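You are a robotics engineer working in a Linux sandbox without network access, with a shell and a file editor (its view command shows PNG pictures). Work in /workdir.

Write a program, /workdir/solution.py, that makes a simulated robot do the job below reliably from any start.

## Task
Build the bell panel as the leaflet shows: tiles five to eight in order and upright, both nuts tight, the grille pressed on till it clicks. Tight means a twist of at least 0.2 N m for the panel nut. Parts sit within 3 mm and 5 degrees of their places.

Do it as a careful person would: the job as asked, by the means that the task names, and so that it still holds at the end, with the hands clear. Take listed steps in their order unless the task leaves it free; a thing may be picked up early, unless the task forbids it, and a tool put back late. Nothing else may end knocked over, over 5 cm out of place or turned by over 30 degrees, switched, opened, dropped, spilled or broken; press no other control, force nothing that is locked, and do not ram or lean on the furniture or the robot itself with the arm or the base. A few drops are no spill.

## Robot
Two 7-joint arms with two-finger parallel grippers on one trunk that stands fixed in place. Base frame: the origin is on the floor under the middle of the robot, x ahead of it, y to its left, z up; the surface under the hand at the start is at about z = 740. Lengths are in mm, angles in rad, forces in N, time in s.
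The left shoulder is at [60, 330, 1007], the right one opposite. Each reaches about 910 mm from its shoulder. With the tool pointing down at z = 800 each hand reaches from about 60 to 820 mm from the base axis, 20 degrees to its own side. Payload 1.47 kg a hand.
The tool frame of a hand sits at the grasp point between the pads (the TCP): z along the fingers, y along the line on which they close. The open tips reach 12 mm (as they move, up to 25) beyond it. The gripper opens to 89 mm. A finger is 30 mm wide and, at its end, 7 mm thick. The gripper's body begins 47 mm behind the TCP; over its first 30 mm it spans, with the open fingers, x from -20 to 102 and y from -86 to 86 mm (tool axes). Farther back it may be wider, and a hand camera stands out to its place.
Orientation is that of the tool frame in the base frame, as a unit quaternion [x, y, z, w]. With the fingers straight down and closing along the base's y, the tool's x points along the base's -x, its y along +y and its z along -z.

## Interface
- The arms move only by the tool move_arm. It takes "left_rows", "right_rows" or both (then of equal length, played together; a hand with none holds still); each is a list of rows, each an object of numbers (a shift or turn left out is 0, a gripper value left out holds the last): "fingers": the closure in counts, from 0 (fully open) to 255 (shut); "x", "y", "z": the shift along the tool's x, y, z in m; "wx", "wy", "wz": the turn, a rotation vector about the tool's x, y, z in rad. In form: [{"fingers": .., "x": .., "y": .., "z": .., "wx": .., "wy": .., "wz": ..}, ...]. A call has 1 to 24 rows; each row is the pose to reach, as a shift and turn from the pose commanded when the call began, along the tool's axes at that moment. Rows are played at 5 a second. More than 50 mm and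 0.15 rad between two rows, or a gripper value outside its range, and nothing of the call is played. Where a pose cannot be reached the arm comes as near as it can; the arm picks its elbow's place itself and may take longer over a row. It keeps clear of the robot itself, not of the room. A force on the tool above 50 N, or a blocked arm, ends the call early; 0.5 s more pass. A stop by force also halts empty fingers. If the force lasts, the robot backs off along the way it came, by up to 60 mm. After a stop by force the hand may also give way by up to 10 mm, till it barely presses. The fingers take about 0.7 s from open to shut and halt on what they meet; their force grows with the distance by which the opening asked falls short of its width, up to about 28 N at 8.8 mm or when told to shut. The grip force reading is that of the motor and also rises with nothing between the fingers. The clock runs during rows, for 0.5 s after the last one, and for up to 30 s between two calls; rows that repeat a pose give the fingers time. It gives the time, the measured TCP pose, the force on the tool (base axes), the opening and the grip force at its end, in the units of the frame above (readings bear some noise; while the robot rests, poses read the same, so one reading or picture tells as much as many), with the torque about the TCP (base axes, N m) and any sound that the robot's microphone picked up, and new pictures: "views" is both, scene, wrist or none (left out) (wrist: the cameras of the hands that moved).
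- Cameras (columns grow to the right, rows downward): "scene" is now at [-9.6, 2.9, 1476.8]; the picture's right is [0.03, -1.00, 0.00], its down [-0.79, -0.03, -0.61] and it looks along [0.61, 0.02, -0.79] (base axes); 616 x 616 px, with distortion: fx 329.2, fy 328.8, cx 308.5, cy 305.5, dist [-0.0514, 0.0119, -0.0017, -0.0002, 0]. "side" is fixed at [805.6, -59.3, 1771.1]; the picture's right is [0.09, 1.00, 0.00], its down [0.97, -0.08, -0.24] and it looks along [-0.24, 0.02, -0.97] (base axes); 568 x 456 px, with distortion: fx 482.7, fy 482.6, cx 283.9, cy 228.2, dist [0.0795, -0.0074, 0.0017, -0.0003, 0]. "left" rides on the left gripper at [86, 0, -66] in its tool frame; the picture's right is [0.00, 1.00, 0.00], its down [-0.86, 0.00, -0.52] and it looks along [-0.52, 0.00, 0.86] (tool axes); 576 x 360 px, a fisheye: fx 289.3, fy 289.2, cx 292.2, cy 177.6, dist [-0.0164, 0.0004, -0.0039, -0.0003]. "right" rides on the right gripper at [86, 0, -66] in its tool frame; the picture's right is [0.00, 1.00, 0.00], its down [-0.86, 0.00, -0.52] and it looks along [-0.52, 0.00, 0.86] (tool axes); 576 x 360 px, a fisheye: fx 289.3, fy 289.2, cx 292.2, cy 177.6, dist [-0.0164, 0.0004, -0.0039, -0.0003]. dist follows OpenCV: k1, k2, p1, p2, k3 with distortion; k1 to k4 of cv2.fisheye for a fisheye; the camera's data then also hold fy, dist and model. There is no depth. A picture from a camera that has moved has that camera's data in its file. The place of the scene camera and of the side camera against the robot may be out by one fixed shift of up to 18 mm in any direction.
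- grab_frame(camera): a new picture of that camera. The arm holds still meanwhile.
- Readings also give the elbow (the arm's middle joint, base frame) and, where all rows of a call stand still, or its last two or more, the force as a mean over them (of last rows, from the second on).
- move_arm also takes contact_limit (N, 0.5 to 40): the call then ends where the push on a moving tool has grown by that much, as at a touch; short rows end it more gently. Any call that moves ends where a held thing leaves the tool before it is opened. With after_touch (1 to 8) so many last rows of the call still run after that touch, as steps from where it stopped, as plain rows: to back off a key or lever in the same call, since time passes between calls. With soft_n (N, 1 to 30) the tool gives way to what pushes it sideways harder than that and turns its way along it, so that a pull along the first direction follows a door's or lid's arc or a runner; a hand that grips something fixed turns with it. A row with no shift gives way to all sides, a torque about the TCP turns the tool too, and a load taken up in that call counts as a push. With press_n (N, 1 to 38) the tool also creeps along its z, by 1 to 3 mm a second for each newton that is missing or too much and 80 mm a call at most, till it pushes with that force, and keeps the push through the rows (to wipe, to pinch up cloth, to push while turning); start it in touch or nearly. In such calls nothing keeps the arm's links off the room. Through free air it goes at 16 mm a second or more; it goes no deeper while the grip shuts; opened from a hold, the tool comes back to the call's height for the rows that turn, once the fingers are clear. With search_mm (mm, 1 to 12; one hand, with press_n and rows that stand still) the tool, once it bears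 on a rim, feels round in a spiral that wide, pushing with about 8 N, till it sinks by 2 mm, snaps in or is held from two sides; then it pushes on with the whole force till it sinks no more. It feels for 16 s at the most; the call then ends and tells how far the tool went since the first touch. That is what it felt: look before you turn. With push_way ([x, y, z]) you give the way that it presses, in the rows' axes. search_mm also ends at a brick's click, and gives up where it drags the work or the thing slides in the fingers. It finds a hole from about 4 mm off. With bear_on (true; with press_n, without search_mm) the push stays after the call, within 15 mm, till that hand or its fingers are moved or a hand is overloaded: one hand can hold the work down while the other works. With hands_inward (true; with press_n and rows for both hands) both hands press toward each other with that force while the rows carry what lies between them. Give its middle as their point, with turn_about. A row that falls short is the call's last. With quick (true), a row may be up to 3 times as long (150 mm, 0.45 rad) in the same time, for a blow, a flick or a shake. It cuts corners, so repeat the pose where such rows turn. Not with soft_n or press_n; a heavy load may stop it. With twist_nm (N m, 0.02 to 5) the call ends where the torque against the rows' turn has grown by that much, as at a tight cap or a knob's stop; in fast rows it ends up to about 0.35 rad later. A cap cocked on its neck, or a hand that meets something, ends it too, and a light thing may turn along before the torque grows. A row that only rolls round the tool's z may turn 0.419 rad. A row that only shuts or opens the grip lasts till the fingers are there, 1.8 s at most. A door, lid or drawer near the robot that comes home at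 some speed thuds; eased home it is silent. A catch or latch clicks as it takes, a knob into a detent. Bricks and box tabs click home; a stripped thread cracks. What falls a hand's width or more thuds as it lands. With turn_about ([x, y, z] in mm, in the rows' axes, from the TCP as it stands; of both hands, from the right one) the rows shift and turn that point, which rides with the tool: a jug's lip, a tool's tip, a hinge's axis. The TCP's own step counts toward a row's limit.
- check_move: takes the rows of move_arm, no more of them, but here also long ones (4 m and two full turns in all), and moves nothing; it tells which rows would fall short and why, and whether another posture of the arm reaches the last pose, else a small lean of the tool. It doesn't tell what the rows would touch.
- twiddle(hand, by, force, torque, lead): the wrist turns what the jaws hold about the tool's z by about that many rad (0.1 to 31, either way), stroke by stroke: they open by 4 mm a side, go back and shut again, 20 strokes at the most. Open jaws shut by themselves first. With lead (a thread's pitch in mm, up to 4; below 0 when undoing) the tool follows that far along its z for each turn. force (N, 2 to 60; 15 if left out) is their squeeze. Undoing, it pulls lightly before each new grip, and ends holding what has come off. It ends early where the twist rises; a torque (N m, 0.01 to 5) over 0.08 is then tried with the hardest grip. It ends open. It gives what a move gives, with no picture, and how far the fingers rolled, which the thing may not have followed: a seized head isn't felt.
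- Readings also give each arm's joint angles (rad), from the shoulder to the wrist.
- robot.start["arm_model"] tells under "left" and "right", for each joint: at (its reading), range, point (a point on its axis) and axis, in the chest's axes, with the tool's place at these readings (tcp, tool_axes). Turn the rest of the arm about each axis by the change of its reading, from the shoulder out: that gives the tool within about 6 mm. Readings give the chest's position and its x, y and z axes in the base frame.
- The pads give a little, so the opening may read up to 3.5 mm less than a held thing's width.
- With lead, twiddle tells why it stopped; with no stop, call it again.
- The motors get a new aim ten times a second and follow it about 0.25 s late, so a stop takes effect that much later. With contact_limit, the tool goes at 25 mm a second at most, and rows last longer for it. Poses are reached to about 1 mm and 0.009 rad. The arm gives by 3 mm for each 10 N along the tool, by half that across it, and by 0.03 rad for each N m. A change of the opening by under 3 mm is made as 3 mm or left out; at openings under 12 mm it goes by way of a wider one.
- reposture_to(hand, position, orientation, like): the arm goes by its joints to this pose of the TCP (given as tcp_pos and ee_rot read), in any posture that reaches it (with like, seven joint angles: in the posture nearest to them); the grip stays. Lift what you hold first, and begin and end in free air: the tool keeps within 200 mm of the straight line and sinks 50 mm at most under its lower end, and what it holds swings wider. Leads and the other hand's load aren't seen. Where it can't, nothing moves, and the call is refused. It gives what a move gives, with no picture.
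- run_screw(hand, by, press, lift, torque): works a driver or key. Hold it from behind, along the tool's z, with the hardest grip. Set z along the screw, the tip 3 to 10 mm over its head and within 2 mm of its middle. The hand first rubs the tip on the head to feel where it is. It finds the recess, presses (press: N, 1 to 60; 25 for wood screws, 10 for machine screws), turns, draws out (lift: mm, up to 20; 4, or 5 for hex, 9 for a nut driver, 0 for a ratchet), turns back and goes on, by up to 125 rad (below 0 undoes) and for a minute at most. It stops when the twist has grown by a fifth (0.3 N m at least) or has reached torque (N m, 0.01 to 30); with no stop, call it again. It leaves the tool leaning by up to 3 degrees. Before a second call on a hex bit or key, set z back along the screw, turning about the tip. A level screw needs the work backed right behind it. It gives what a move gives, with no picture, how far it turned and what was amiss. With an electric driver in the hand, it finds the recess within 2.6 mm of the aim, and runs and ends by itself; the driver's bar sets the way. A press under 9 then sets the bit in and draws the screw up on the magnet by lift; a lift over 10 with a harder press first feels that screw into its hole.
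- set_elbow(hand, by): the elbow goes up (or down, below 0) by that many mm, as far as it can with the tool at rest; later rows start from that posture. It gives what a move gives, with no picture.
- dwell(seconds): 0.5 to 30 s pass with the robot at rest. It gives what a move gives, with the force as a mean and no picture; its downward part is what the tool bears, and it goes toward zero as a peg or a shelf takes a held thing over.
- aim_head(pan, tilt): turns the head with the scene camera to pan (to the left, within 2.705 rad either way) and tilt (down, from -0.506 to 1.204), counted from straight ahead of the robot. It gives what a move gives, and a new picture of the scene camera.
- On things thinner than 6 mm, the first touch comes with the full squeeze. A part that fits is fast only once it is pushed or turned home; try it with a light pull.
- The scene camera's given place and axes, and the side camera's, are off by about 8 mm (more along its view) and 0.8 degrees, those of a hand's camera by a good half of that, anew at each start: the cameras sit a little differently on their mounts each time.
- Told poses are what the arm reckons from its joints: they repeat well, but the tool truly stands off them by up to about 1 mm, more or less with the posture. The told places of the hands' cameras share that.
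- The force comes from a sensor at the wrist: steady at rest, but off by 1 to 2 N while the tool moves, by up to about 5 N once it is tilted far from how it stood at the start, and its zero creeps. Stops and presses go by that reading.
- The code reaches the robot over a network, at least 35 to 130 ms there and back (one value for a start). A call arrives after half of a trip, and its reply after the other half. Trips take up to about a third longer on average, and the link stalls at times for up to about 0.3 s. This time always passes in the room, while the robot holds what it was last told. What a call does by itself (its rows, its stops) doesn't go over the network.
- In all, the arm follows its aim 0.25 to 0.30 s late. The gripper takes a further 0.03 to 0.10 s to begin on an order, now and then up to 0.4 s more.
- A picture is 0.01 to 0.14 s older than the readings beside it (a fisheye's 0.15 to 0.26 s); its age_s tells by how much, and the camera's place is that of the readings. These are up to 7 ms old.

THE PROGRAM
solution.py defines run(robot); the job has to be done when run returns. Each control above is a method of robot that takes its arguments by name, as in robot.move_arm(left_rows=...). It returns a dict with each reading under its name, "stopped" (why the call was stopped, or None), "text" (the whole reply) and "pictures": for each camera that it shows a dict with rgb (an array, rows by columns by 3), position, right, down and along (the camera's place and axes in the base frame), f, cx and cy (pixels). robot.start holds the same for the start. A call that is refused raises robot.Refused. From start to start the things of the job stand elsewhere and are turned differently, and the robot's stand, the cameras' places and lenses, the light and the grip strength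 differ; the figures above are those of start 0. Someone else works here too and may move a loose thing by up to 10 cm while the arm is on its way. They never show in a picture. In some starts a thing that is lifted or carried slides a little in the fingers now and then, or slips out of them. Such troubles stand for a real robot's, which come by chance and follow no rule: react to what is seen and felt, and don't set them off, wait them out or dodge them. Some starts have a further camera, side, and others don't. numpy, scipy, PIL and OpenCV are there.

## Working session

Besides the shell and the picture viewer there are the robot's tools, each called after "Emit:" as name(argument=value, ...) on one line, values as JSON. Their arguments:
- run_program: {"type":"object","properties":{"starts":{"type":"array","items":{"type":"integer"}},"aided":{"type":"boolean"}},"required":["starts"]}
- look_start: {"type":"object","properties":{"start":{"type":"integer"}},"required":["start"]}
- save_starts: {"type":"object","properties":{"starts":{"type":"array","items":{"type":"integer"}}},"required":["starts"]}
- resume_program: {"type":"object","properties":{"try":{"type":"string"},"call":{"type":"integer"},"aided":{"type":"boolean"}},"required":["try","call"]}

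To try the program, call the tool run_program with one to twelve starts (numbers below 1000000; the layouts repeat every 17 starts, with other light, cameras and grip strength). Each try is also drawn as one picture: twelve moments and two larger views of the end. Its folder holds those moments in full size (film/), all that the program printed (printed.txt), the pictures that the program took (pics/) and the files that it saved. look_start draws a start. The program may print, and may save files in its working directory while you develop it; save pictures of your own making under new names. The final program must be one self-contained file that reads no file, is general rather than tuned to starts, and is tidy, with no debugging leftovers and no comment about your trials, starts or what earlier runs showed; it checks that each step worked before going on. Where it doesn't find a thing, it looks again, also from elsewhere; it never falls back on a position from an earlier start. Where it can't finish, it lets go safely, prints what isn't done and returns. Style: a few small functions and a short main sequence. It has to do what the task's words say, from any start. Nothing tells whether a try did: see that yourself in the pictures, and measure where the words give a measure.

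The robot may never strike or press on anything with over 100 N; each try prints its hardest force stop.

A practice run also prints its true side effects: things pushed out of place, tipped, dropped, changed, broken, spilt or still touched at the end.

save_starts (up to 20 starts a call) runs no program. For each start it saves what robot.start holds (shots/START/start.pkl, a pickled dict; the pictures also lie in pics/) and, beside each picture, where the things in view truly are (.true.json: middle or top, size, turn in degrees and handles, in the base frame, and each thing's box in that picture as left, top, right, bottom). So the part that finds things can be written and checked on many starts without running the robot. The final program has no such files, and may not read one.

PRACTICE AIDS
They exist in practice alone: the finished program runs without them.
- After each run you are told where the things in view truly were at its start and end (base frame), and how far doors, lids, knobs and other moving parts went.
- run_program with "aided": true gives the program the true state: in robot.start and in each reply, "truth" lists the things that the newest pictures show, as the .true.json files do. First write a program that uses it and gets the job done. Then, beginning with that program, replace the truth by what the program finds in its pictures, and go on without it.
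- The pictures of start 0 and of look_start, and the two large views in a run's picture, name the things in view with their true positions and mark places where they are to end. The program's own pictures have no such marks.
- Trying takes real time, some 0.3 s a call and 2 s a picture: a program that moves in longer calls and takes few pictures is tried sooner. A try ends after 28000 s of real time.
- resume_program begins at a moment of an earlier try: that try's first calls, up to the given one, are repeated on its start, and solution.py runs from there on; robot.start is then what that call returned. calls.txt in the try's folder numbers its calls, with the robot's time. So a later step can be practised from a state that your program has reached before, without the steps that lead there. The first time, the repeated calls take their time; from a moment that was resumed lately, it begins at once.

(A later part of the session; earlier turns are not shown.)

Emit:
run_program(starts=[17,18,19,20,21,22], aided=true)

```text
start 17: the program ran to its end; ended at 132 s after 79 calls; force stops 0; side effects: none; picture: runs/006_start17/film.png
truly, at the start (base frame, mm): door speaker middle [629.0, -231.0, 763.0], turned 46.0 degrees; panel lamp middle [634.0, -379.0, 752.0], turned 165.0 degrees; flat five tile middle [383.0, 343.0, 763.0], turned 142.0 degrees; bell button middle [526.0, 277.0, 765.0], turned -151.0 degrees; flat six tile middle [497.0, 212.0, 763.0], turned 34.0 degrees; bell button middle [458.0, 303.0, 765.0], turned -175.0 degrees; flat seven tile middle [672.0, -8.0, 763.0], turned 57.0 degrees; bell button middle [427.0, 382.0, 750.0], turned 178.0 degrees; flat eight tile middle [446.0, 166.0, 763.0], turned 83.0 degrees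; bell button middle [646.0, 239.0, 765.0], turned 13.0 degrees; bell face plate middle [435.0, 0.0, 768.0], turned -90.0 degrees; panel nut middle [428.0, -250.0, 758.0], turned 131.0 degrees; panel nut middle [481.0, -343.0, 758.0], turned -72.0 degrees; speaker grille middle [519.0, -206.0, 758.0], turned 178.0 degrees; brown work board middle [530.0, 0.0, 750.0], turned -90.0 degrees; bell panel case middle [585.0, 0.0, 774.0], turned -90.0 degrees
truly, at the end (base frame, mm): door speaker middle [595.0, -294.0, 763.0], turned 49.0 degrees; panel lamp middle [634.0, -379.0, 752.0], turned 165.0 degrees; flat five tile middle [383.0, 343.0, 763.0], turned 142.0 degrees; bell button middle [526.0, 277.0, 765.0], turned -151.0 degrees; flat six tile middle [497.0, 212.0, 763.0], turned 34.0 degrees; bell button middle [458.0, 303.0, 765.0], turned -175.0 degrees; flat seven tile middle [672.0, -8.0, 763.0], turned 56.0 degrees; bell button middle [427.0, 382.0, 750.0], turned 178.0 degrees; flat eight tile middle [446.0, 166.0, 763.0], turned 83.0 degrees; bell button middle [646.0, 239.0, 765.0], turned 12.0 degrees; bell face plate middle [435.0, 0.0, 768.0], turned -90.0 degrees; panel nut middle [428.0, -250.0, 758.0], turned 131.0 degrees; panel nut middle [481.0, -343.0, 758.0], turned -72.0 degrees; speaker grille middle [519.0, -206.0, 758.0], turned 178.0 degrees; bell panel case middle [585.0, 0.0, 774.0], turned -90.0 degrees; brown work board middle [530.0, 0.0, 750.0], turned -90.0 degrees
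truly, parts that move: letter box door of flat 8 turns from 0 (shut) to 88 (open) degrees: 0 at the start, 0 to 0 on the way, 0 at the end; letter box door of flat 6 turns from 0 (shut) to 88 (open) degrees: 0 at the start, 0 to 0 on the way, 0 at the end; letter flap of flat 8 turns from 0 (shut) to 80 (open) degrees: -0 at the start, -0 to -0 on the way, -0 at the end; letter box lock of flat 6 turns from 0 (shut) to 90 (open) degrees: 0 at the start, 0 to 0 on the way, 0 at the end; letter box door of flat 7 turns from 0 (shut) to 88 (open) degrees: 0 at the start, 0 to 0 on the way, 0 at the end; letter box lock of flat 7 turns from 0 (shut) to 90 (open) degrees: 0 at the start, 0 to 0 on the way, 0 at the end
6 -0.2] [-0.0007  0.0019  0.0017] None clock 35.0 real 1.4 [ 0.07 -0.01  0.    2.48 -0.    0.67 -2.36] [-0.29  0.    0.29 -0.    0.    0.    0.  ]
jump left [663.9  -3.5 832. ] err [ 0.2 -0.7  0. ] [0.0012 0.0016 0.0029] None clock 44.4 real 1.9 [0.5  0.94 0.   1.02 0.   1.18 2.36] [-0.    0.01  0.   -0.01 -0.    0.01  0.  ]
jump left [427. 382. 832.] err [-0.3  0.5  0.5] [-0.0036 -0.0063  0.0048] None clock 53.1 real 2.6 [-0.14 -0.09  0.    2.58 -0.    0.65 -2.36] [-0.07 -0.01  0.06  0.    0.02 -0.   -0.01]
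jump left [446. 166. 832.] err [-0.2 -0.8  0.3] [0.0006 0.0044 0.0005] None clock 61.0 real 1.9 [ 0.4   0.05  0.    2.41 -0.    0.68  2.36] [-0.04  0.    0.04 -0.   -0.    0.01  0.  ]
jump left [646. 239. 832.] err [0.4 0.6 0.5] [-0.0012  0.0038  0.0014] None clock 68.9 real 1.7 [ 0.15  0.56  0.    1.68 -0.    0.91 -2.36] [-0.03  0.    0.03 -0.   -0.02  0.01  0.01]
go left [646.4 238.8 911.8] err [-0.7  0.3  0.2] None None clock 76.5 real 0.8 [ 0.83  0.64 -0.89  1.56  0.52  1.19  2.04] [-0.1, 0.1, -0.2] 88.9
jump left [290, 320.0, 1000] err [-0.4 -0.1 -0.1] [ 0.0027 -0.0007 -0.0017] None clock 81.9 real 3.9 [ 0.04 -0.9   0.    2.65 -0.    1.39 -2.05] [-0.03 -0.    0.02  0.    0.02  0.   -0.02]
jump right [ 510. -190. 1000.] err [-0.5 -1.1 -0.2] [-0.0015  0.0024  0.0031] None clock 84.4 real 2.1 [ 0.3  -0.01  0.    1.96  0.    1.19 -2.36] [-0.09 -0.    0.08  0.    0.    0.   -0.01]
jump right [ 629. -231.  832.] err [-0.5  0.  -0.1] [-0.0009  0.0018  0.0028] None clock 92.7 real 1.3 [0.17 0.51 0.   1.75 0.   0.88 2.36] [ 0.02 -0.   -0.02  0.    0.01  0.   -0.01]
jump right [ 634. -379.  832.] err [ 0.6 -0.3  0.4] [ 0.0018 -0.0008 -0.0031] None clock 100.6 real 1.5 [-0.09  0.5   0.    1.76  0.    0.88 -2.36] [ 0.01  0.   -0.   -0.    0.    0.    0.  ]
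jump right [ 428. -250.  832.] err [-0.5  0.3 -0.1] [-0.0008 -0.0027  0.0022] None clock 108.5 real 1.5 [ 0.21 -0.07  0.    2.56  0.    0.65  2.36] [ 0.12 -0.   -0.12  0.   -0.02 -0.    0.01]
jump right [ 481. -343.  832.] err [ 0.3  0.2 -0.1] [-0.001   0.0026  0.0017] None clock 116.2 real 1.2 [-0.03  0.06  0.    2.4   0.    0.68 -2.36] [ 0.05  0.   -0.04 -0.    0.    0.01 -0.  ]
jump right [ 519. -206.  832.] err [ 0.7 -0.6 -0.4] [-0.0017 -0.001  -0.0002] None clock 124.1 real 1.3 [0.26 0.21 0.   2.2  0.   0.73 2.36] [ 0.05  0.   -0.05 -0.    0.01  0.   -0.01]
go right [ 518.7 -206.2  911.8] err [0.7 0.3 0.6] None None clock 132.2 real 0.9 [-0.29  0.09  0.56  2.11 -0.06  0.95 -2.31] [0.1, 0.3, -0.5] 88.9

start 18: the program ran to its end; ended at 135 s after 79 calls; force stops 0; side effects: none; picture: runs/006_start18/film.png
truly, at the start (base frame, mm): door speaker middle [322.0, -281.0, 763.0], turned -76.0 degrees; panel lamp middle [588.0, -213.0, 763.0], turned -122.0 degrees; flat five tile middle [340.0, 365.0, 763.0], turned 72.0 degrees; bell button middle [508.0, 391.0, 765.0], turned 68.0 degrees; flat six tile middle [538.0, 290.0, 763.0], turned 23.0 degrees; bell button middle [379.0, 431.0, 750.0], turned -175.0 degrees; flat seven tile middle [621.0, 111.0, 763.0], turned 26.0 degrees; bell button middle [533.0, 245.0, 765.0], turned -166.0 degrees; flat eight tile middle [364.0, 299.0, 763.0], turned -6.0 degrees; bell button middle [434.0, 306.0, 765.0], turned 61.0 degrees; bell face plate middle [385.0, 50.0, 768.0], turned -90.0 degrees; panel nut middle [615.0, -292.0, 758.0], turned -140.0 degrees; panel nut middle [309.0, -116.0, 749.0], turned 15.0 degrees; speaker grille middle [456.0, -247.0, 758.0], turned -16.0 degrees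; bell panel case middle [535.0, 50.0, 774.0], turned -90.0 degrees; brown work board middle [480.0, 50.0, 750.0], turned -90.0 degrees
truly, at the end (base frame, mm): door speaker middle [322.0, -281.0, 763.0], turned -76.0 degrees; panel lamp middle [588.0, -213.0, 763.0], turned -122.0 degrees; flat five tile middle [340.0, 365.0, 763.0], turned 72.0 degrees; bell button middle [508.0, 391.0, 765.0], turned 68.0 degrees; flat six tile middle [538.0, 290.0, 763.0], turned 23.0 degrees; bell button middle [379.0, 431.0, 750.0], turned -175.0 degrees; flat seven tile middle [621.0, 111.0, 763.0], turned 26.0 degrees; bell button middle [533.0, 245.0, 765.0], turned -166.0 degrees; flat eight tile middle [364.0, 299.0, 763.0], turned -6.0 degrees; bell button middle [434.0, 306.0, 765.0], turned 61.0 degrees; bell face plate middle [385.0, 50.0, 768.0], turned -90.0 degrees; panel nut middle [615.0, -292.0, 758.0], turned -140.0 degrees; panel nut middle [309.0, -116.0, 749.0], turned 15.0 degrees; speaker grille middle [456.0, -247.0, 758.0], turned -16.0 degrees; letter box door of flat 8 middle [342.0, -546.0, 1007.0], turned to 0.0 degrees (shut 0.0, open 88.0); bell panel case middle [535.0, 50.0, 774.0], turned -90.0 degrees
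truly, parts that move: letter box door of flat 8 turns from 0 (shut) to 88 (open) degrees: 0 at the start, 0 to 0 on the way, 0 at the end; letter flap of flat 8 turns from 0 (shut) to 80 (open) degrees: -0 at the start, -0 to -0 on the way, -0 at the end; letter box door of flat 7 turns from 0 (shut) to 88 (open) degrees: 0 at the start, 0 to 0 on the way, 0 at the end; letter flap of flat 7 turns from 0 (shut) to 80 (open) degrees: -0 at the start, -0 to -0 on the way, -0 at the end
[ 0.0045  0.0004 -0.0006] None clock 35.7 real 1.5 [-0.31 -0.21  0.    2.7   0.    0.65 -2.36] [-0.01 -0.    0.02  0.    0.    0.    0.  ]
jump left [621. 111. 832.] err [ 0.2  0.1 -0.3] [ 0.0033 -0.0022  0.    ] None clock 45.1 real 1.8 [ 0.37  0.59  0.    1.63 -0.    0.93  2.36] [ 0.01 -0.   -0.01  0.    0.   -0.   -0.  ]
jump left [533. 245. 832.] err [0.  0.1 0.1] [-0.0012  0.0038 -0.0044] None clock 53.3 real 1.6 [ 0.18  0.23  0.    2.18 -0.    0.74 -2.36] [-0.03  0.    0.03 -0.   -0.01  0.01  0.  ]
jump left [364. 299. 832.] err [-0.5  0.4 -0.1] [-0.0035 -0.0028  0.0048] None clock 61.2 real 2.2 [ 0.1  -0.32  0.    2.8   0.    0.66  2.36] [-0.02 -0.    0.02  0.    0.01 -0.   -0.01]
jump left [434. 306. 832.] err [ 0.1  0.4 -0.2] [0.0019 0.0007 0.0028] None clock 69.3 real 1.6 [ 0.06 -0.08  0.    2.57  0.    0.66 -2.36] [ 0.01  0.   -0.01 -0.   -0.01 -0.    0.01]
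go left [433.9 306.3 912.1] err [-0.1 -0.5  0.2] None None clock 76.8 real 0.9 [-0.14 -0.25  0.2   2.47  0.06  0.92  2.31] [-0.1, -0.2, 0.0] 88.9
jump left [290, 370.0, 1000] err [ 0.2  0.1 -0.3] [ 0.0003 -0.0045  0.0045] None clock 82.7 real 4.5 [-0.17 -0.88  0.    2.64 -0.    1.39 -2.27] [-0.02 -0.    0.01  0.    0.01 -0.   -0.01]
jump right [ 460. -140. 1000.] err [ 0.5  0.3 -0.6] [-0.0039  0.0007  0.0027] None clock 84.5 real 1.9 [ 0.44 -0.11  0.    2.07 -0.    1.18 -2.36] [ 0.02  0.   -0.01 -0.01 -0.    0.    0.  ]
jump right [ 322. -281.  832.] err [-0.1  0.1  0.3] [0.     0.     0.0039] None clock 92.6 real 1.3 [ 0.18 -0.48  0.    2.92 -0.    0.7   2.36] [ 0.01 -0.   -0.01  0.   -0.01  0.    0.  ]
jump right [ 588. -213.  832.] err [ 0.   0.2 -0.1] [-0.0006 -0.0019  0.0018] None clock 101.2 real 1.9 [ 0.22  0.4   0.    1.93  0.    0.82 -2.36] [-0.02 -0.    0.02  0.   -0.01 -0.    0.01]
jump right [ 615. -292.  832.] err [0.3 0.1 0.2] [ 0.0035 -0.0028  0.0022] None clock 109.2 real 1.5 [0.07 0.44 0.   1.86 0.   0.84 2.36] [ 0.02 -0.   -0.02  0.    0.02 -0.   -0.01]
jump right [ 309. -116.  832.] err [ 0.  -0.2  0. ] [0.0041 0.0018 0.0016] None clock 117.8 real 1.8 [ 0.71 -0.23  0.    2.73 -0.    0.65 -2.36] [-0.01 -0.    0.01  0.    0.01 -0.   -0.01]
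jump right [ 456. -247.  832.] err [ 0.1  0.3 -0.5] [-0.0037  0.0026  0.0053] None clock 126.5 real 1.8 [ 0.21  0.01  0.    2.46 -0.    0.67  2.36] [-0.11  0.    0.11 -0.   -0.    0.   -0.  ]
go right [ 455.9 -247.1  911.6] err [ 0.2 -0.1  0.6] None None clock 134.8 real 1.0 [ 0.17 -0.15  0.03  2.37  0.01  0.92 -2.36] [0.0, -0.2, 0.0] 88.9

start 19: the program ran to its end; ended at 125 s after 79 calls; force stops 0; side effects: none; picture: runs/006_start19/film.png
truly, at the start (base frame, mm): door speaker middle [652.0, -132.0, 758.0], turned 79.0 degrees; panel lamp middle [576.0, -195.0, 763.0], turned -56.0 degrees; flat five tile middle [319.0, 526.0, 753.0], turned -124.0 degrees; bell button middle [490.0, 419.0, 765.0], turned 33.0 degrees; flat six tile middle [672.0, 491.0, 753.0], turned -20.0 degrees; bell button middle [606.0, 381.0, 765.0], turned -9.0 degrees; flat seven tile middle [582.0, 336.0, 763.0], turned 134.0 degrees; bell button middle [516.0, 462.0, 765.0], turned 51.0 degrees; flat eight tile middle [614.0, 242.0, 763.0], turned -85.0 degrees; bell button middle [343.0, 352.0, 765.0], turned 119.0 degrees; bell face plate middle [385.0, 150.0, 768.0], turned -90.0 degrees; panel nut middle [466.0, -135.0, 758.0], turned -80.0 degrees; panel nut middle [438.0, -197.0, 758.0], turned 95.0 degrees; speaker grille middle [324.0, -168.0, 758.0], turned -103.0 degrees; brown work board middle [480.0, 150.0, 750.0], turned -90.0 degrees; bell panel case middle [535.0, 150.0, 774.0], turned -90.0 degrees
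truly, at the end (base frame, mm): door speaker middle [652.0, -132.0, 758.0], turned 79.0 degrees; panel lamp middle [576.0, -195.0, 763.0], turned -56.0 degrees; flat five tile middle [319.0, 526.0, 753.0], turned -124.0 degrees; bell button middle [490.0, 419.0, 765.0], turned 33.0 degrees; flat six tile middle [672.0, 491.0, 753.0], turned -20.0 degrees; bell button middle [606.0, 381.0, 765.0], turned -9.0 degrees; flat seven tile middle [582.0, 336.0, 763.0], turned 134.0 degrees; bell button middle [516.0, 462.0, 765.0], turned 51.0 degrees; flat eight tile middle [614.0, 242.0, 763.0], turned -85.0 degrees; bell button middle [343.0, 352.0, 765.0], turned 119.0 degrees; bell face plate middle [385.0, 150.0, 768.0], turned -90.0 degrees; panel nut middle [466.0, -135.0, 758.0], turned -80.0 degrees; panel nut middle [438.0, -197.0, 758.0], turned 95.0 degrees; speaker grille middle [324.0, -168.0, 758.0], turned -103.0 degrees; brown work board middle [480.0, 150.0, 750.0], turned -90.0 degrees; letter box lock of flat 7 middle [512.0, -460.0, 990.0], turned to 0.0 degrees (shut 0.0, open 90.0)
truly, parts that move: letter box door of flat 8 turns from 0 (shut) to 88 (open) degrees: 0 at the start, 0 to 0 on the way, 0 at the end; letter box door of flat 6 turns from 0 (shut) to 88 (open) degrees: 0 at the start, 0 to 0 on the way, 0 at the end; letter flap of flat 8 turns from 0 (shut) to 80 (open) degrees: -0 at the start, -0 to -0 on the way, -0 at the end; letter box door of flat 7 turns from 0 (shut) to 88 (open) degrees: 0 at the start, 0 to 0 on the way, 0 at the end; letter box lock of flat 7 turns from 0 (shut) to 90 (open) degrees: 0 at the start, 0 to 0 on the way, 0 at the end
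 err [ 0.   0.5 -0.2] [ 0.0014 -0.0024 -0.0001] None clock 50.7 real 1.7 [-0.28  0.21  0.    2.2  -0.    0.73  2.36] [ 0.03 -0.   -0.03  0.    0.01 -0.01 -0.  ]
jump left [614. 242. 832.] err [-0.5  0.8 -0.4] [-0.0032 -0.0031  0.0047] None clock 59.3 real 2.1 [ 0.16  0.46  0.    1.83 -0.    0.85 -2.36] [-0.03 -0.    0.03  0.01 -0.02 -0.    0.01]
jump left [343. 352. 832.] err [-0.2  0.2 -0.5] [-0.0033 -0.0031 -0.0056] None clock 68.3 real 1.7 [-0.08 -0.4   0.    2.87 -0.    0.68  2.36] [-0.02 -0.    0.02  0.    0.02 -0.   -0.02]
go left [343.2 352.1 912.3] err [-0.1 -0.4 -0.6] None None clock 75.5 real 0.8 [ 0.68 -0.78 -0.7   2.72 -0.53  1.13 -1.9 ] [0.0, -0.3, -0.1] 88.8
jump left [290, 470.0, 1000] err [ 0.1 -0.1  0.4] [-0.0017 -0.001  -0.0044] None clock 77.8 real 1.8 [-0.55 -0.73  0.    2.56 -0.    1.31 -2.64] [ 0. -0. -0. -0.  0.  0. -0.]
jump right [ 460.  -40. 1000.] err [-0.1  0.3  0.1] [-0.0041 -0.0017  0.0019] None clock 79.7 real 1.6 [ 0.63  0.06  0.    1.87  0.    1.21 -2.36] [ 0.  0. -0. -0. -0.  0.  0.]
jump right [ 630. -132.  832.] err [0.1 0.3 0. ] [0.0013 0.0055 0.0001] None clock 87.2 real 1.1 [0.33 0.59 0.   1.62 0.   0.93 2.36] [-0.    0.    0.   -0.01  0.    0.01 -0.  ]
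STOP stopped in row 3 (right hand): the arm was blocked (forearm on something outside); the commanded pose is now the measured one
jump right [ 576. -195.  832.] err [-0.5 -0.6  0.2] [0.     0.     0.0011] None clock 95.7 real 1.9 [ 0.26  0.38  0.    1.96  0.    0.81 -2.36] [-0.03 -0.    0.03  0.   -0.02 -0.    0.01]
jump right [ 466. -135.  832.] err [0.1 0.2 0.1] [-0.0044 -0.0007 -0.0035] None clock 103.5 real 1.6 [0.45 0.14 0.   2.29 0.   0.7  2.36] [ 0.01  0.   -0.01 -0.   -0.    0.    0.01]
jump right [ 438. -197.  832.] err [ 0.2 -0.4  0.2] [ 0.002  -0.0004  0.0011] None clock 110.8 real 1.0 [ 0.34 -0.    0.    2.48  0.    0.67 -2.36] [-0.33 -0.    0.33  0.    0.   -0.   -0.  ]
jump right [ 324. -168.  832.] err [-0.3  0.6 -0.2] [-0.0019 -0.004   0.0011] None clock 118.3 real 1.2 [ 0.55 -0.3   0.    2.79  0.    0.66  2.36] [ 0.   -0.    0.    0.   -0.01 -0.    0.  ]
STOP stopped in row 4 (right hand): the arm was blocked (forearm on something outside); the commanded pose is now the measured one
go right [ 324.3 -167.4  911.8] err [ -3.8   0.  -77.5] None stopped in row 2 (right hand): the arm was blocked (forearm on something outside); the commanded pose is now the measured one clock 125.5 real 1.2 [ 1.08 -0.36 -0.55  2.78 -0.3   0.7  -1.41] [0.0, 0.2, 0.7] 88.8

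start 20: the program ran to its end; ended at 134 s after 79 calls; force stops 0; side effects: none; picture: runs/006_start20/film.png
truly, at the start (base frame, mm): door speaker middle [630.0, -272.0, 763.0], turned -14.0 degrees; panel lamp middle [561.0, -365.0, 763.0], turned -95.0 degrees; flat five tile middle [295.0, 133.0, 750.0], turned -20.0 degrees; bell button middle [476.0, 231.0, 765.0], turned -84.0 degrees; flat six tile middle [662.0, 49.0, 753.0], turned 130.0 degrees; bell button middle [620.0, 289.0, 765.0], turned 97.0 degrees; flat seven tile middle [628.0, 148.0, 763.0], turned 73.0 degrees; bell button middle [544.0, 207.0, 765.0], turned 165.0 degrees; flat eight tile middle [364.0, 187.0, 763.0], turned 59.0 degrees; bell button middle [571.0, 280.0, 765.0], turned 104.0 degrees; bell face plate middle [385.0, -50.0, 768.0], turned -90.0 degrees; panel nut middle [455.0, -306.0, 758.0], turned 144.0 degrees; panel nut middle [512.0, -277.0, 758.0], turned 47.0 degrees; speaker grille middle [315.0, -236.0, 756.0], turned -111.0 degrees; bell panel case middle [535.0, -50.0, 774.0], turned -90.0 degrees; brown work board middle [480.0, -50.0, 750.0], turned -90.0 degrees
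truly, at the end (base frame, mm): door speaker middle [630.0, -272.0, 763.0], turned -14.0 degrees; panel lamp middle [561.0, -365.0, 763.0], turned -95.0 degrees; flat five tile middle [295.0, 133.0, 750.0], turned -20.0 degrees; bell button middle [476.0, 231.0, 765.0], turned -84.0 degrees; flat six tile middle [662.0, 49.0, 753.0], turned 130.0 degrees; bell button middle [620.0, 289.0, 765.0], turned 97.0 degrees; flat seven tile middle [628.0, 148.0, 763.0], turned 73.0 degrees; bell button middle [544.0, 207.0, 765.0], turned 165.0 degrees; flat eight tile middle [364.0, 187.0, 763.0], turned 59.0 degrees; bell button middle [571.0, 280.0, 765.0], turned 104.0 degrees; bell face plate middle [385.0, -50.0, 768.0], turned -90.0 degrees; panel nut middle [455.0, -306.0, 758.0], turned 144.0 degrees; panel nut middle [512.0, -277.0, 758.0], turned 47.0 degrees; speaker grille middle [315.0, -236.0, 756.0], turned -111.0 degrees; brown work board middle [480.0, -50.0, 750.0], turned -90.0 degrees; bell panel case middle [535.0, -50.0, 774.0], turned -90.0 degrees
truly, parts that move: letter box door of flat 8 turns from 0 (shut) to 88 (open) degrees: 0 at the start, 0 to 0 on the way, 0 at the end; letter flap of flat 8 turns from 0 (shut) to 80 (open) degrees: -0 at the start, -0 to -0 on the way, -0 at the end; letter box door of flat 7 turns from 0 (shut) to 88 (open) degrees: 0 at the start, 0 to 0 on the way, 0 at the end; letter flap of flat 7 turns from 0 (shut) to 80 (open) degrees: -0 at the start, -0 to -0 on the way, -0 at the end
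0.   0.6] [-0.0019 -0.0007 -0.0035] None clock 37.0 real 1.7 [ 0.07  0.46  0.    1.83  0.    0.85 -2.36] [-0.03 -0.    0.03  0.   -0.01 -0.    0.  ]
jump left [628. 148. 832.] err [ 0.5  0.5 -0.4] [ 0.0017 -0.001  -0.0044] None clock 45.2 real 1.7 [0.31 0.57 0.   1.66 0.   0.92 2.36] [-0.01  0.    0.01  0.   -0.01 -0.    0.  ]
jump left [544. 207. 832.] err [-0.2 -0.2  0.3] [0.     0.     0.0002] None clock 53.4 real 1.6 [ 0.25  0.28  0.    2.1   0.    0.76 -2.36] [-0.02 -0.    0.02 -0.   -0.01  0.    0.01]
jump left [364. 187. 832.] err [-0.7  0.1  0.3] [-0.0056 -0.001  -0.0028] None clock 61.4 real 1.3 [ 0.44 -0.21  0.    2.7   0.    0.65  2.36] [ 0.   -0.01 -0.    0.    0.   -0.   -0.01]
jump left [571. 280. 832.] err [ 0.5 -0.1  0.1] [ 0.0007 -0.0019 -0.0024] None clock 69.9 real 1.8 [ 0.1   0.32  0.    2.04  0.    0.78 -2.36] [-0.03 -0.    0.03  0.   -0.01 -0.    0.01]
go left [570.8 280.1 912. ] err [ 0.6 -0.8  0.3] None None clock 77.6 real 1.0 [ 0.82  0.27 -0.78  1.96  0.22  1.    2.2 ] [0.0, 0.1, 0.1] 88.8
jump left [290, 270.0, 1000] err [-0.2  0.1 -0.1] [ 0.0003 -0.0045  0.0018] None clock 83.0 real 4.1 [ 0.26 -0.87  0.    2.63  0.    1.38 -1.84] [-0.01 -0.01  0.01  0.    0.   -0.   -0.  ]
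jump right [ 460. -240. 1000.] err [ 0.6 -0.6 -0.2] [0.0006 0.0019 0.0011] None clock 85.3 real 2.0 [ 0.22 -0.22  0.    2.18 -0.    1.18 -2.36] [ 0.01  0.   -0.01 -0.    0.   -0.   -0.  ]
jump right [ 630. -272.  832.] err [ 0.  -0.4 -0.3] [0.0018 0.0009 0.0004] None clock 94.4 real 1.4 [0.1  0.49 0.   1.78 0.   0.87 2.36] [ 0.01  0.   -0.02 -0.    0.01  0.   -0.01]
jump right [ 561. -365.  832.] err [-0.7 -0.1 -0.1] [ 0.0028 -0.0035 -0.003 ] None clock 102.7 real 1.7 [-0.07  0.29  0.    2.09  0.    0.76 -2.36] [-0.01 -0.    0.    0.    0.   -0.    0.  ]
jump right [ 455. -306.  832.] err [-0.2  0.1 -0.7] [ 0.0008 -0.0018  0.0018] None clock 110.8 real 1.3 [ 0.06 -0.02  0.    2.49  0.    0.66  2.36] [ 0.13  0.   -0.13  0.   -0.   -0.    0.  ]
jump right [ 512. -277.  832.] err [0.5 0.4 0.2] [0.     0.     0.0026] None clock 118.3 real 1.0 [ 0.12  0.16  0.    2.28  0.    0.71 -2.36] [-0.01 -0.    0.01 -0.   -0.    0.   -0.  ]
jump right [ 315. -236.  832.] err [-0.6 -0.2  0. ] [-0.0006 -0.0028 -0.0022] None clock 126.4 real 1.3 [ 0.35 -0.46  0.    2.91  0.    0.69  2.36] [ 0.02 -0.   -0.02  0.   -0.01 -0.    0.01]
go right [ 315.3 -235.9  912. ] err [-0.3 -0.1  0.6] None None clock 134.0 real 1.0 [ 1.15 -0.88 -0.74  2.74 -0.58  1.19 -1.84] [0.4, 0.4, 0.1] 88.8

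start 21: the program ran to its end; ended at 138 s after 79 calls; force stops 0; side effects: none; picture: runs/006_start21/film.png
truly, at the start (base frame, mm): door speaker middle [549.0, -276.0, 763.0], turned -143.0 degrees; panel lamp middle [461.0, -416.0, 746.0], turned -179.0 degrees; flat five tile middle [473.0, 122.0, 763.0], turned 140.0 degrees; bell button middle [391.0, 310.0, 753.0], turned 10.0 degrees; flat six tile middle [286.0, 154.0, 763.0], turned -8.0 degrees; bell button middle [511.0, 222.0, 765.0], turned 59.0 degrees; flat seven tile middle [245.0, 176.0, 750.0], turned -75.0 degrees; bell button middle [285.0, 287.0, 765.0], turned 0.0 degrees; flat eight tile middle [494.0, 324.0, 750.0], turned -164.0 degrees; bell button middle [572.0, 38.0, 765.0], turned 112.0 degrees; bell face plate middle [335.0, -50.0, 768.0], turned -90.0 degrees; panel nut middle [604.0, -119.0, 753.0], turned 91.0 degrees; panel nut middle [490.0, -226.0, 758.0], turned -122.0 degrees; speaker grille middle [323.0, -311.0, 758.0], turned 0.0 degrees; bell panel case middle [485.0, -50.0, 774.0], turned -90.0 degrees; brown work board middle [430.0, -50.0, 750.0], turned -90.0 degrees
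truly, at the end (base frame, mm): door speaker middle [549.0, -276.0, 763.0], turned -143.0 degrees; panel lamp middle [461.0, -416.0, 746.0], turned -179.0 degrees; flat five tile middle [473.0, 122.0, 763.0], turned 140.0 degrees; bell button middle [391.0, 310.0, 753.0], turned 10.0 degrees; flat six tile middle [286.0, 154.0, 763.0], turned -8.0 degrees; bell button middle [460.0, 264.0, 765.0], turned 52.0 degrees; flat seven tile middle [245.0, 176.0, 750.0], turned -75.0 degrees; bell button middle [285.0, 287.0, 765.0], turned 0.0 degrees; flat eight tile middle [494.0, 324.0, 750.0], turned -164.0 degrees; bell button middle [572.0, 38.0, 765.0], turned 112.0 degrees; bell face plate middle [335.0, -50.0, 768.0], turned -90.0 degrees; panel nut middle [604.0, -119.0, 753.0], turned 91.0 degrees; panel nut middle [490.0, -226.0, 758.0], turned -122.0 degrees; speaker grille middle [323.0, -311.0, 758.0], turned 0.0 degrees; brown work board middle [430.0, -50.0, 750.0], turned -90.0 degrees; bell panel case middle [485.0, -50.0, 774.0], turned -90.0 degrees
truly, parts that move: letter box door of flat 8 turns from 0 (shut) to 88 (open) degrees: 0 at the start, 0 to 0 on the way, 0 at the end; letter box door of flat 6 turns from 0 (shut) to 88 (open) degrees: 0 at the start, 0 to 0 on the way, 0 at the end; letter box lock of flat 8 turns from 0 (shut) to 90 (open) degrees: 0 at the start, 0 to 0 on the way, 0 at the end
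61  0.    3.    0.    0.75  2.36] [ 0.02 -0.01 -0.03  0.01 -0.02 -0.    0.02]
STOP stopped in row 4 (left hand): the arm was blocked (forearm on something outside); the commanded pose is now the measured one
STOP stopped in row 3 (left hand): the arm was blocked (forearm on something outside); the commanded pose is now the measured one
jump left [285. 287. 832.] err [ 0.  -0.1  0. ] [-0.0031  0.0032  0.0028] None clock 55.0 real 2.8 [ 0.19 -0.68  0.    3.04  0.    0.78 -2.36] [ 0.02  0.   -0.02 -0.   -0.02  0.    0.01]
jump left [494. 324. 832.] err [-0.6 -0.1 -0.2] [0.0008 0.0018 0.0004] None clock 63.9 real 2.1 [ 0.01  0.1   0.    2.36 -0.    0.69  2.36] [-0.11 -0.    0.11  0.   -0.02  0.    0.01]
jump left [572.  38. 832.] err [-0.3 -0.3 -0.2] [0.004  0.0005 0.0019] None clock 72.5 real 2.1 [ 0.52  0.54  0.    1.69 -0.    0.9  -2.36] [ 0.01  0.   -0.   -0.   -0.    0.    0.01]
go left [571.4  38.1 912.1] err [ 0.5 -0.5  0.3] None None clock 79.9 real 1.0 [ 1.22  0.63 -0.91  1.58  0.53  1.19  2.03] [0.1, 0.1, 0.4] 88.7
jump left [290, 270.0, 1000] err [-0.3  0.4 -0.4] [0.     0.     0.0045] None clock 85.0 real 3.9 [ 0.26 -0.87  0.    2.63  0.    1.38 -1.84] [-0.01 -0.    0.    0.    0.    0.   -0.  ]
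jump right [ 410. -240. 1000.] err [-1.  -1.7  0.2] [-0.0005 -0.0019 -0.0042] None clock 87.1 real 1.8 [ 0.25 -0.39  0.    2.33  0.    1.2  -2.36] [ 0.01 -0.01 -0.01  0.   -0.01  0.    0.01]
jump right [ 549. -276.  832.] err [-0.3 -0.2 -0.2] [0.0045 0.0044 0.001 ] None clock 95.8 real 1.5 [0.11 0.26 0.   2.13 0.   0.75 2.36] [ 0.01  0.   -0.02 -0.    0.01  0.01 -0.01]
jump right [ 461. -416.  832.] err [1.  1.  0.2] [ 0.0026 -0.0037 -0.    ] None clock 104.2 real 1.9 [-0.21  0.03  0.    2.44  0.    0.67 -2.36] [-0.07  0.    0.08 -0.   -0.   -0.    0.  ]
jump right [ 580. -119.  832.] err [ 0.  -1.6 -0.2] [ 0.0022 -0.0033  0.0017] None clock 113.5 real 1.7 [0.39 0.46 0.   1.83 0.   0.85 2.36] [ 0.01 -0.   -0.02  0.01  0.01 -0.01 -0.01]
jump right [ 490. -226.  832.] err [ 0.1  0.  -0.1] [0.0025 0.0014 0.0019] None clock 122.1 real 1.6 [ 0.24  0.12  0.    2.32  0.    0.7  -2.36] [-0.01  0.    0.01 -0.    0.    0.   -0.  ]
jump right [ 323. -311.  832.] err [-0.3  0.  -0.2] [ 0.0018  0.0008 -0.001 ] None clock 130.0 real 1.7 [ 0.07 -0.5   0.    2.93  0.    0.7   2.36] [-0.03  0.    0.03 -0.    0.03 -0.   -0.02]
go right [ 323.  -311.3  912. ] err [-0.2  1.1  0. ] None None clock 137.5 real 1.2 [ 0.85 -0.91 -0.72  2.76 -0.58  1.21 -1.84] [0.1, -0.1, 0.0] 88.7

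start 22: the program ran to its end; ended at 131 s after 79 calls; force stops 0; side effects: none; picture: runs/006_start22/film.png
truly, at the start (base frame, mm): door speaker middle [749.0, -246.0, 759.0], turned 19.0 degrees; panel lamp middle [635.0, -318.0, 752.0], turned -175.0 degrees; flat five tile middle [486.0, 249.0, 763.0], turned -40.0 degrees; bell button middle [576.0, 396.0, 765.0], turned 22.0 degrees; flat six tile middle [390.0, 294.0, 750.0], turned 66.0 degrees; bell button middle [644.0, 399.0, 765.0], turned -180.0 degrees; flat seven tile middle [512.0, 381.0, 763.0], turned 82.0 degrees; bell button middle [556.0, 246.0, 765.0], turned 64.0 degrees; flat eight tile middle [731.0, -64.0, 763.0], turned -75.0 degrees; bell button middle [693.0, 336.0, 765.0], turned -96.0 degrees; bell face plate middle [485.0, 50.0, 768.0], turned -90.0 degrees; panel nut middle [733.0, -122.0, 758.0], turned 166.0 degrees; panel nut middle [410.0, -287.0, 749.0], turned -110.0 degrees; speaker grille middle [490.0, -217.0, 758.0], turned -61.0 degrees; brown work board middle [580.0, 50.0, 750.0], turned -90.0 degrees; bell panel case middle [635.0, 50.0, 774.0], turned -90.0 degrees
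truly, at the end (base frame, mm): door speaker middle [749.0, -246.0, 759.0], turned 19.0 degrees; panel lamp middle [635.0, -318.0, 752.0], turned -175.0 degrees; flat five tile middle [486.0, 249.0, 763.0], turned -40.0 degrees; bell button middle [576.0, 396.0, 765.0], turned 22.0 degrees; flat six tile middle [390.0, 294.0, 750.0], turned 66.0 degrees; bell button middle [644.0, 399.0, 765.0], turned -180.0 degrees; flat seven tile middle [512.0, 381.0, 763.0], turned 82.0 degrees; bell button middle [556.0, 246.0, 765.0], turned 64.0 degrees; flat eight tile middle [731.0, -64.0, 763.0], turned -75.0 degrees; bell button middle [693.0, 336.0, 765.0], turned -96.0 degrees; bell face plate middle [485.0, 50.0, 768.0], turned -90.0 degrees; panel nut middle [733.0, -122.0, 758.0], turned 166.0 degrees; panel nut middle [410.0, -287.0, 749.0], turned -110.0 degrees; speaker grille middle [490.0, -217.0, 758.0], turned -61.0 degrees; brown work board middle [580.0, 50.0, 750.0], turned -90.0 degrees; bell panel case middle [635.0, 50.0, 774.0], turned -90.0 degrees
truly, parts that move: letter box lock of flat 8 turns from 0 (shut) to 90 (open) degrees: 0 at the start, 0 to 0 on the way, 0 at the end; letter box door of flat 8 turns from 0 (shut) to 88 (open) degrees: 0 at the start, 0 to 0 on the way, 0 at the end; letter box door of flat 7 turns from 0 (shut) to 88 (open) degrees: 0 at the start, 0 to 0 on the way, 0 at the end
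9. 832.] err [ 0.1  0.9 -0.8] [-0.0012  0.0025  0.0017] None clock 35.7 real 1.6 [-0.12  0.54  0.    1.7  -0.    0.9   2.36] [-0.01  0.    0.01 -0.   -0.    0.    0.  ]
jump left [512. 381. 832.] err [-0.5  0.2  0.4] [ 0.0027 -0.0009  0.0003] None clock 43.7 real 1.4 [-0.11  0.16  0.    2.28 -0.    0.71 -2.36] [-0.01 -0.    0.01  0.   -0.01 -0.    0.01]
jump left [556. 246. 832.] err [1.  0.5 0. ] [ 0.0036 -0.0018 -0.0026] None clock 52.0 real 1.7 [ 0.17  0.29  0.    2.09 -0.    0.76  2.36] [ 0. -0. -0. -0. -0. -0. -0.]
jump left [654.7 -19.7 832. ] err [-0.1  0.  -0.5] [ 0.0042 -0.0015  0.0029] None clock 61.2 real 2.3 [ 0.53  0.94  0.    1.02 -0.    1.18 -2.36] [ 0.    0.   -0.   -0.01 -0.    0.    0.  ]
jump left [693. 336. 832.] err [-0.3 -0.5 -0.1] [-0.0056  0.0023  0.001 ] None clock 69.3 real 1.6 [-0.01  0.69  0.    1.45 -0.    1.    2.36] [ 0.02  0.   -0.03 -0.    0.03  0.   -0.01]
go left [693.  336.4 911.9] err [ 0.2 -0.4  0.3] None None clock 76.8 real 0.9 [-0.57  0.78  0.86  1.33 -0.59  1.29 -2.05] [-0.1, 0.0, 0.3] 88.9
jump left [290, 370.0, 1000] err [-0.5  0.4  0.6] [-0.0042 -0.0047  0.0018] None clock 79.5 real 2.0 [-0.17 -0.88  0.    2.64 -0.    1.39 -2.27] [-0.02 -0.    0.01  0.    0.01 -0.   -0.01]
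jump right [ 560. -140. 1000.] err [-0.3 -0.5  0.3] [ 0.      0.     -0.0005] None clock 82.3 real 2.3 [ 0.36  0.2   0.    1.7   0.    1.24 -2.36] [-0.03 -0.    0.03  0.   -0.01  0.    0.01]
jump right [ 730. -246.  832.] err [-0.1  0.4 -0.3] [ 0.      0.0045 -0.0006] None clock 91.1 real 1.3 [0.12 0.86 0.   1.15 0.   1.12 2.36] [ 0.    0.   -0.   -0.01  0.    0.01 -0.  ]
jump right [ 635. -318.  832.] err [-0.1  0.3 -0.2] [ 0.0019 -0.0007 -0.0015] None clock 99.0 real 1.5 [ 0.02  0.5   0.    1.77  0.    0.87 -2.36] [-0.03  0.    0.03 -0.   -0.02 -0.    0.01]
jump right [ 718.9 -125.4  832. ] err [0.7 0.1 0.5] [-0.0004  0.0045 -0.0013] None clock 107.0 real 1.3 [0.3  0.94 0.   1.02 0.   1.18 2.36] [ 0.01  0.01 -0.02 -0.02  0.02  0.01 -0.01]
jump right [ 410. -287.  832.] err [-0.5  0.   0. ] [ 0.0025  0.0012 -0.0028] None clock 116.0 real 2.1 [ 0.12 -0.15  0.    2.64  0.    0.65 -2.36] [ 0. -0. -0.  0.  0. -0.  0.]
jump right [ 490. -217.  832.] err [ 0.1  0.2 -0.6] [-0.0017 -0.001   0.0007] None clock 123.8 real 1.4 [0.26 0.13 0.   2.32 0.   0.7  2.36] [ 0.01  0.   -0.01 -0.   -0.   -0.    0.  ]
go right [ 490.2 -217.   912. ] err [-0.6  0.   0.3] None None clock 131.3 real 1.0 [-0.08 -0.02  0.33  2.23  0.01  0.93 -2.36] [0.3, 0.2, 0.2] 88.9
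```

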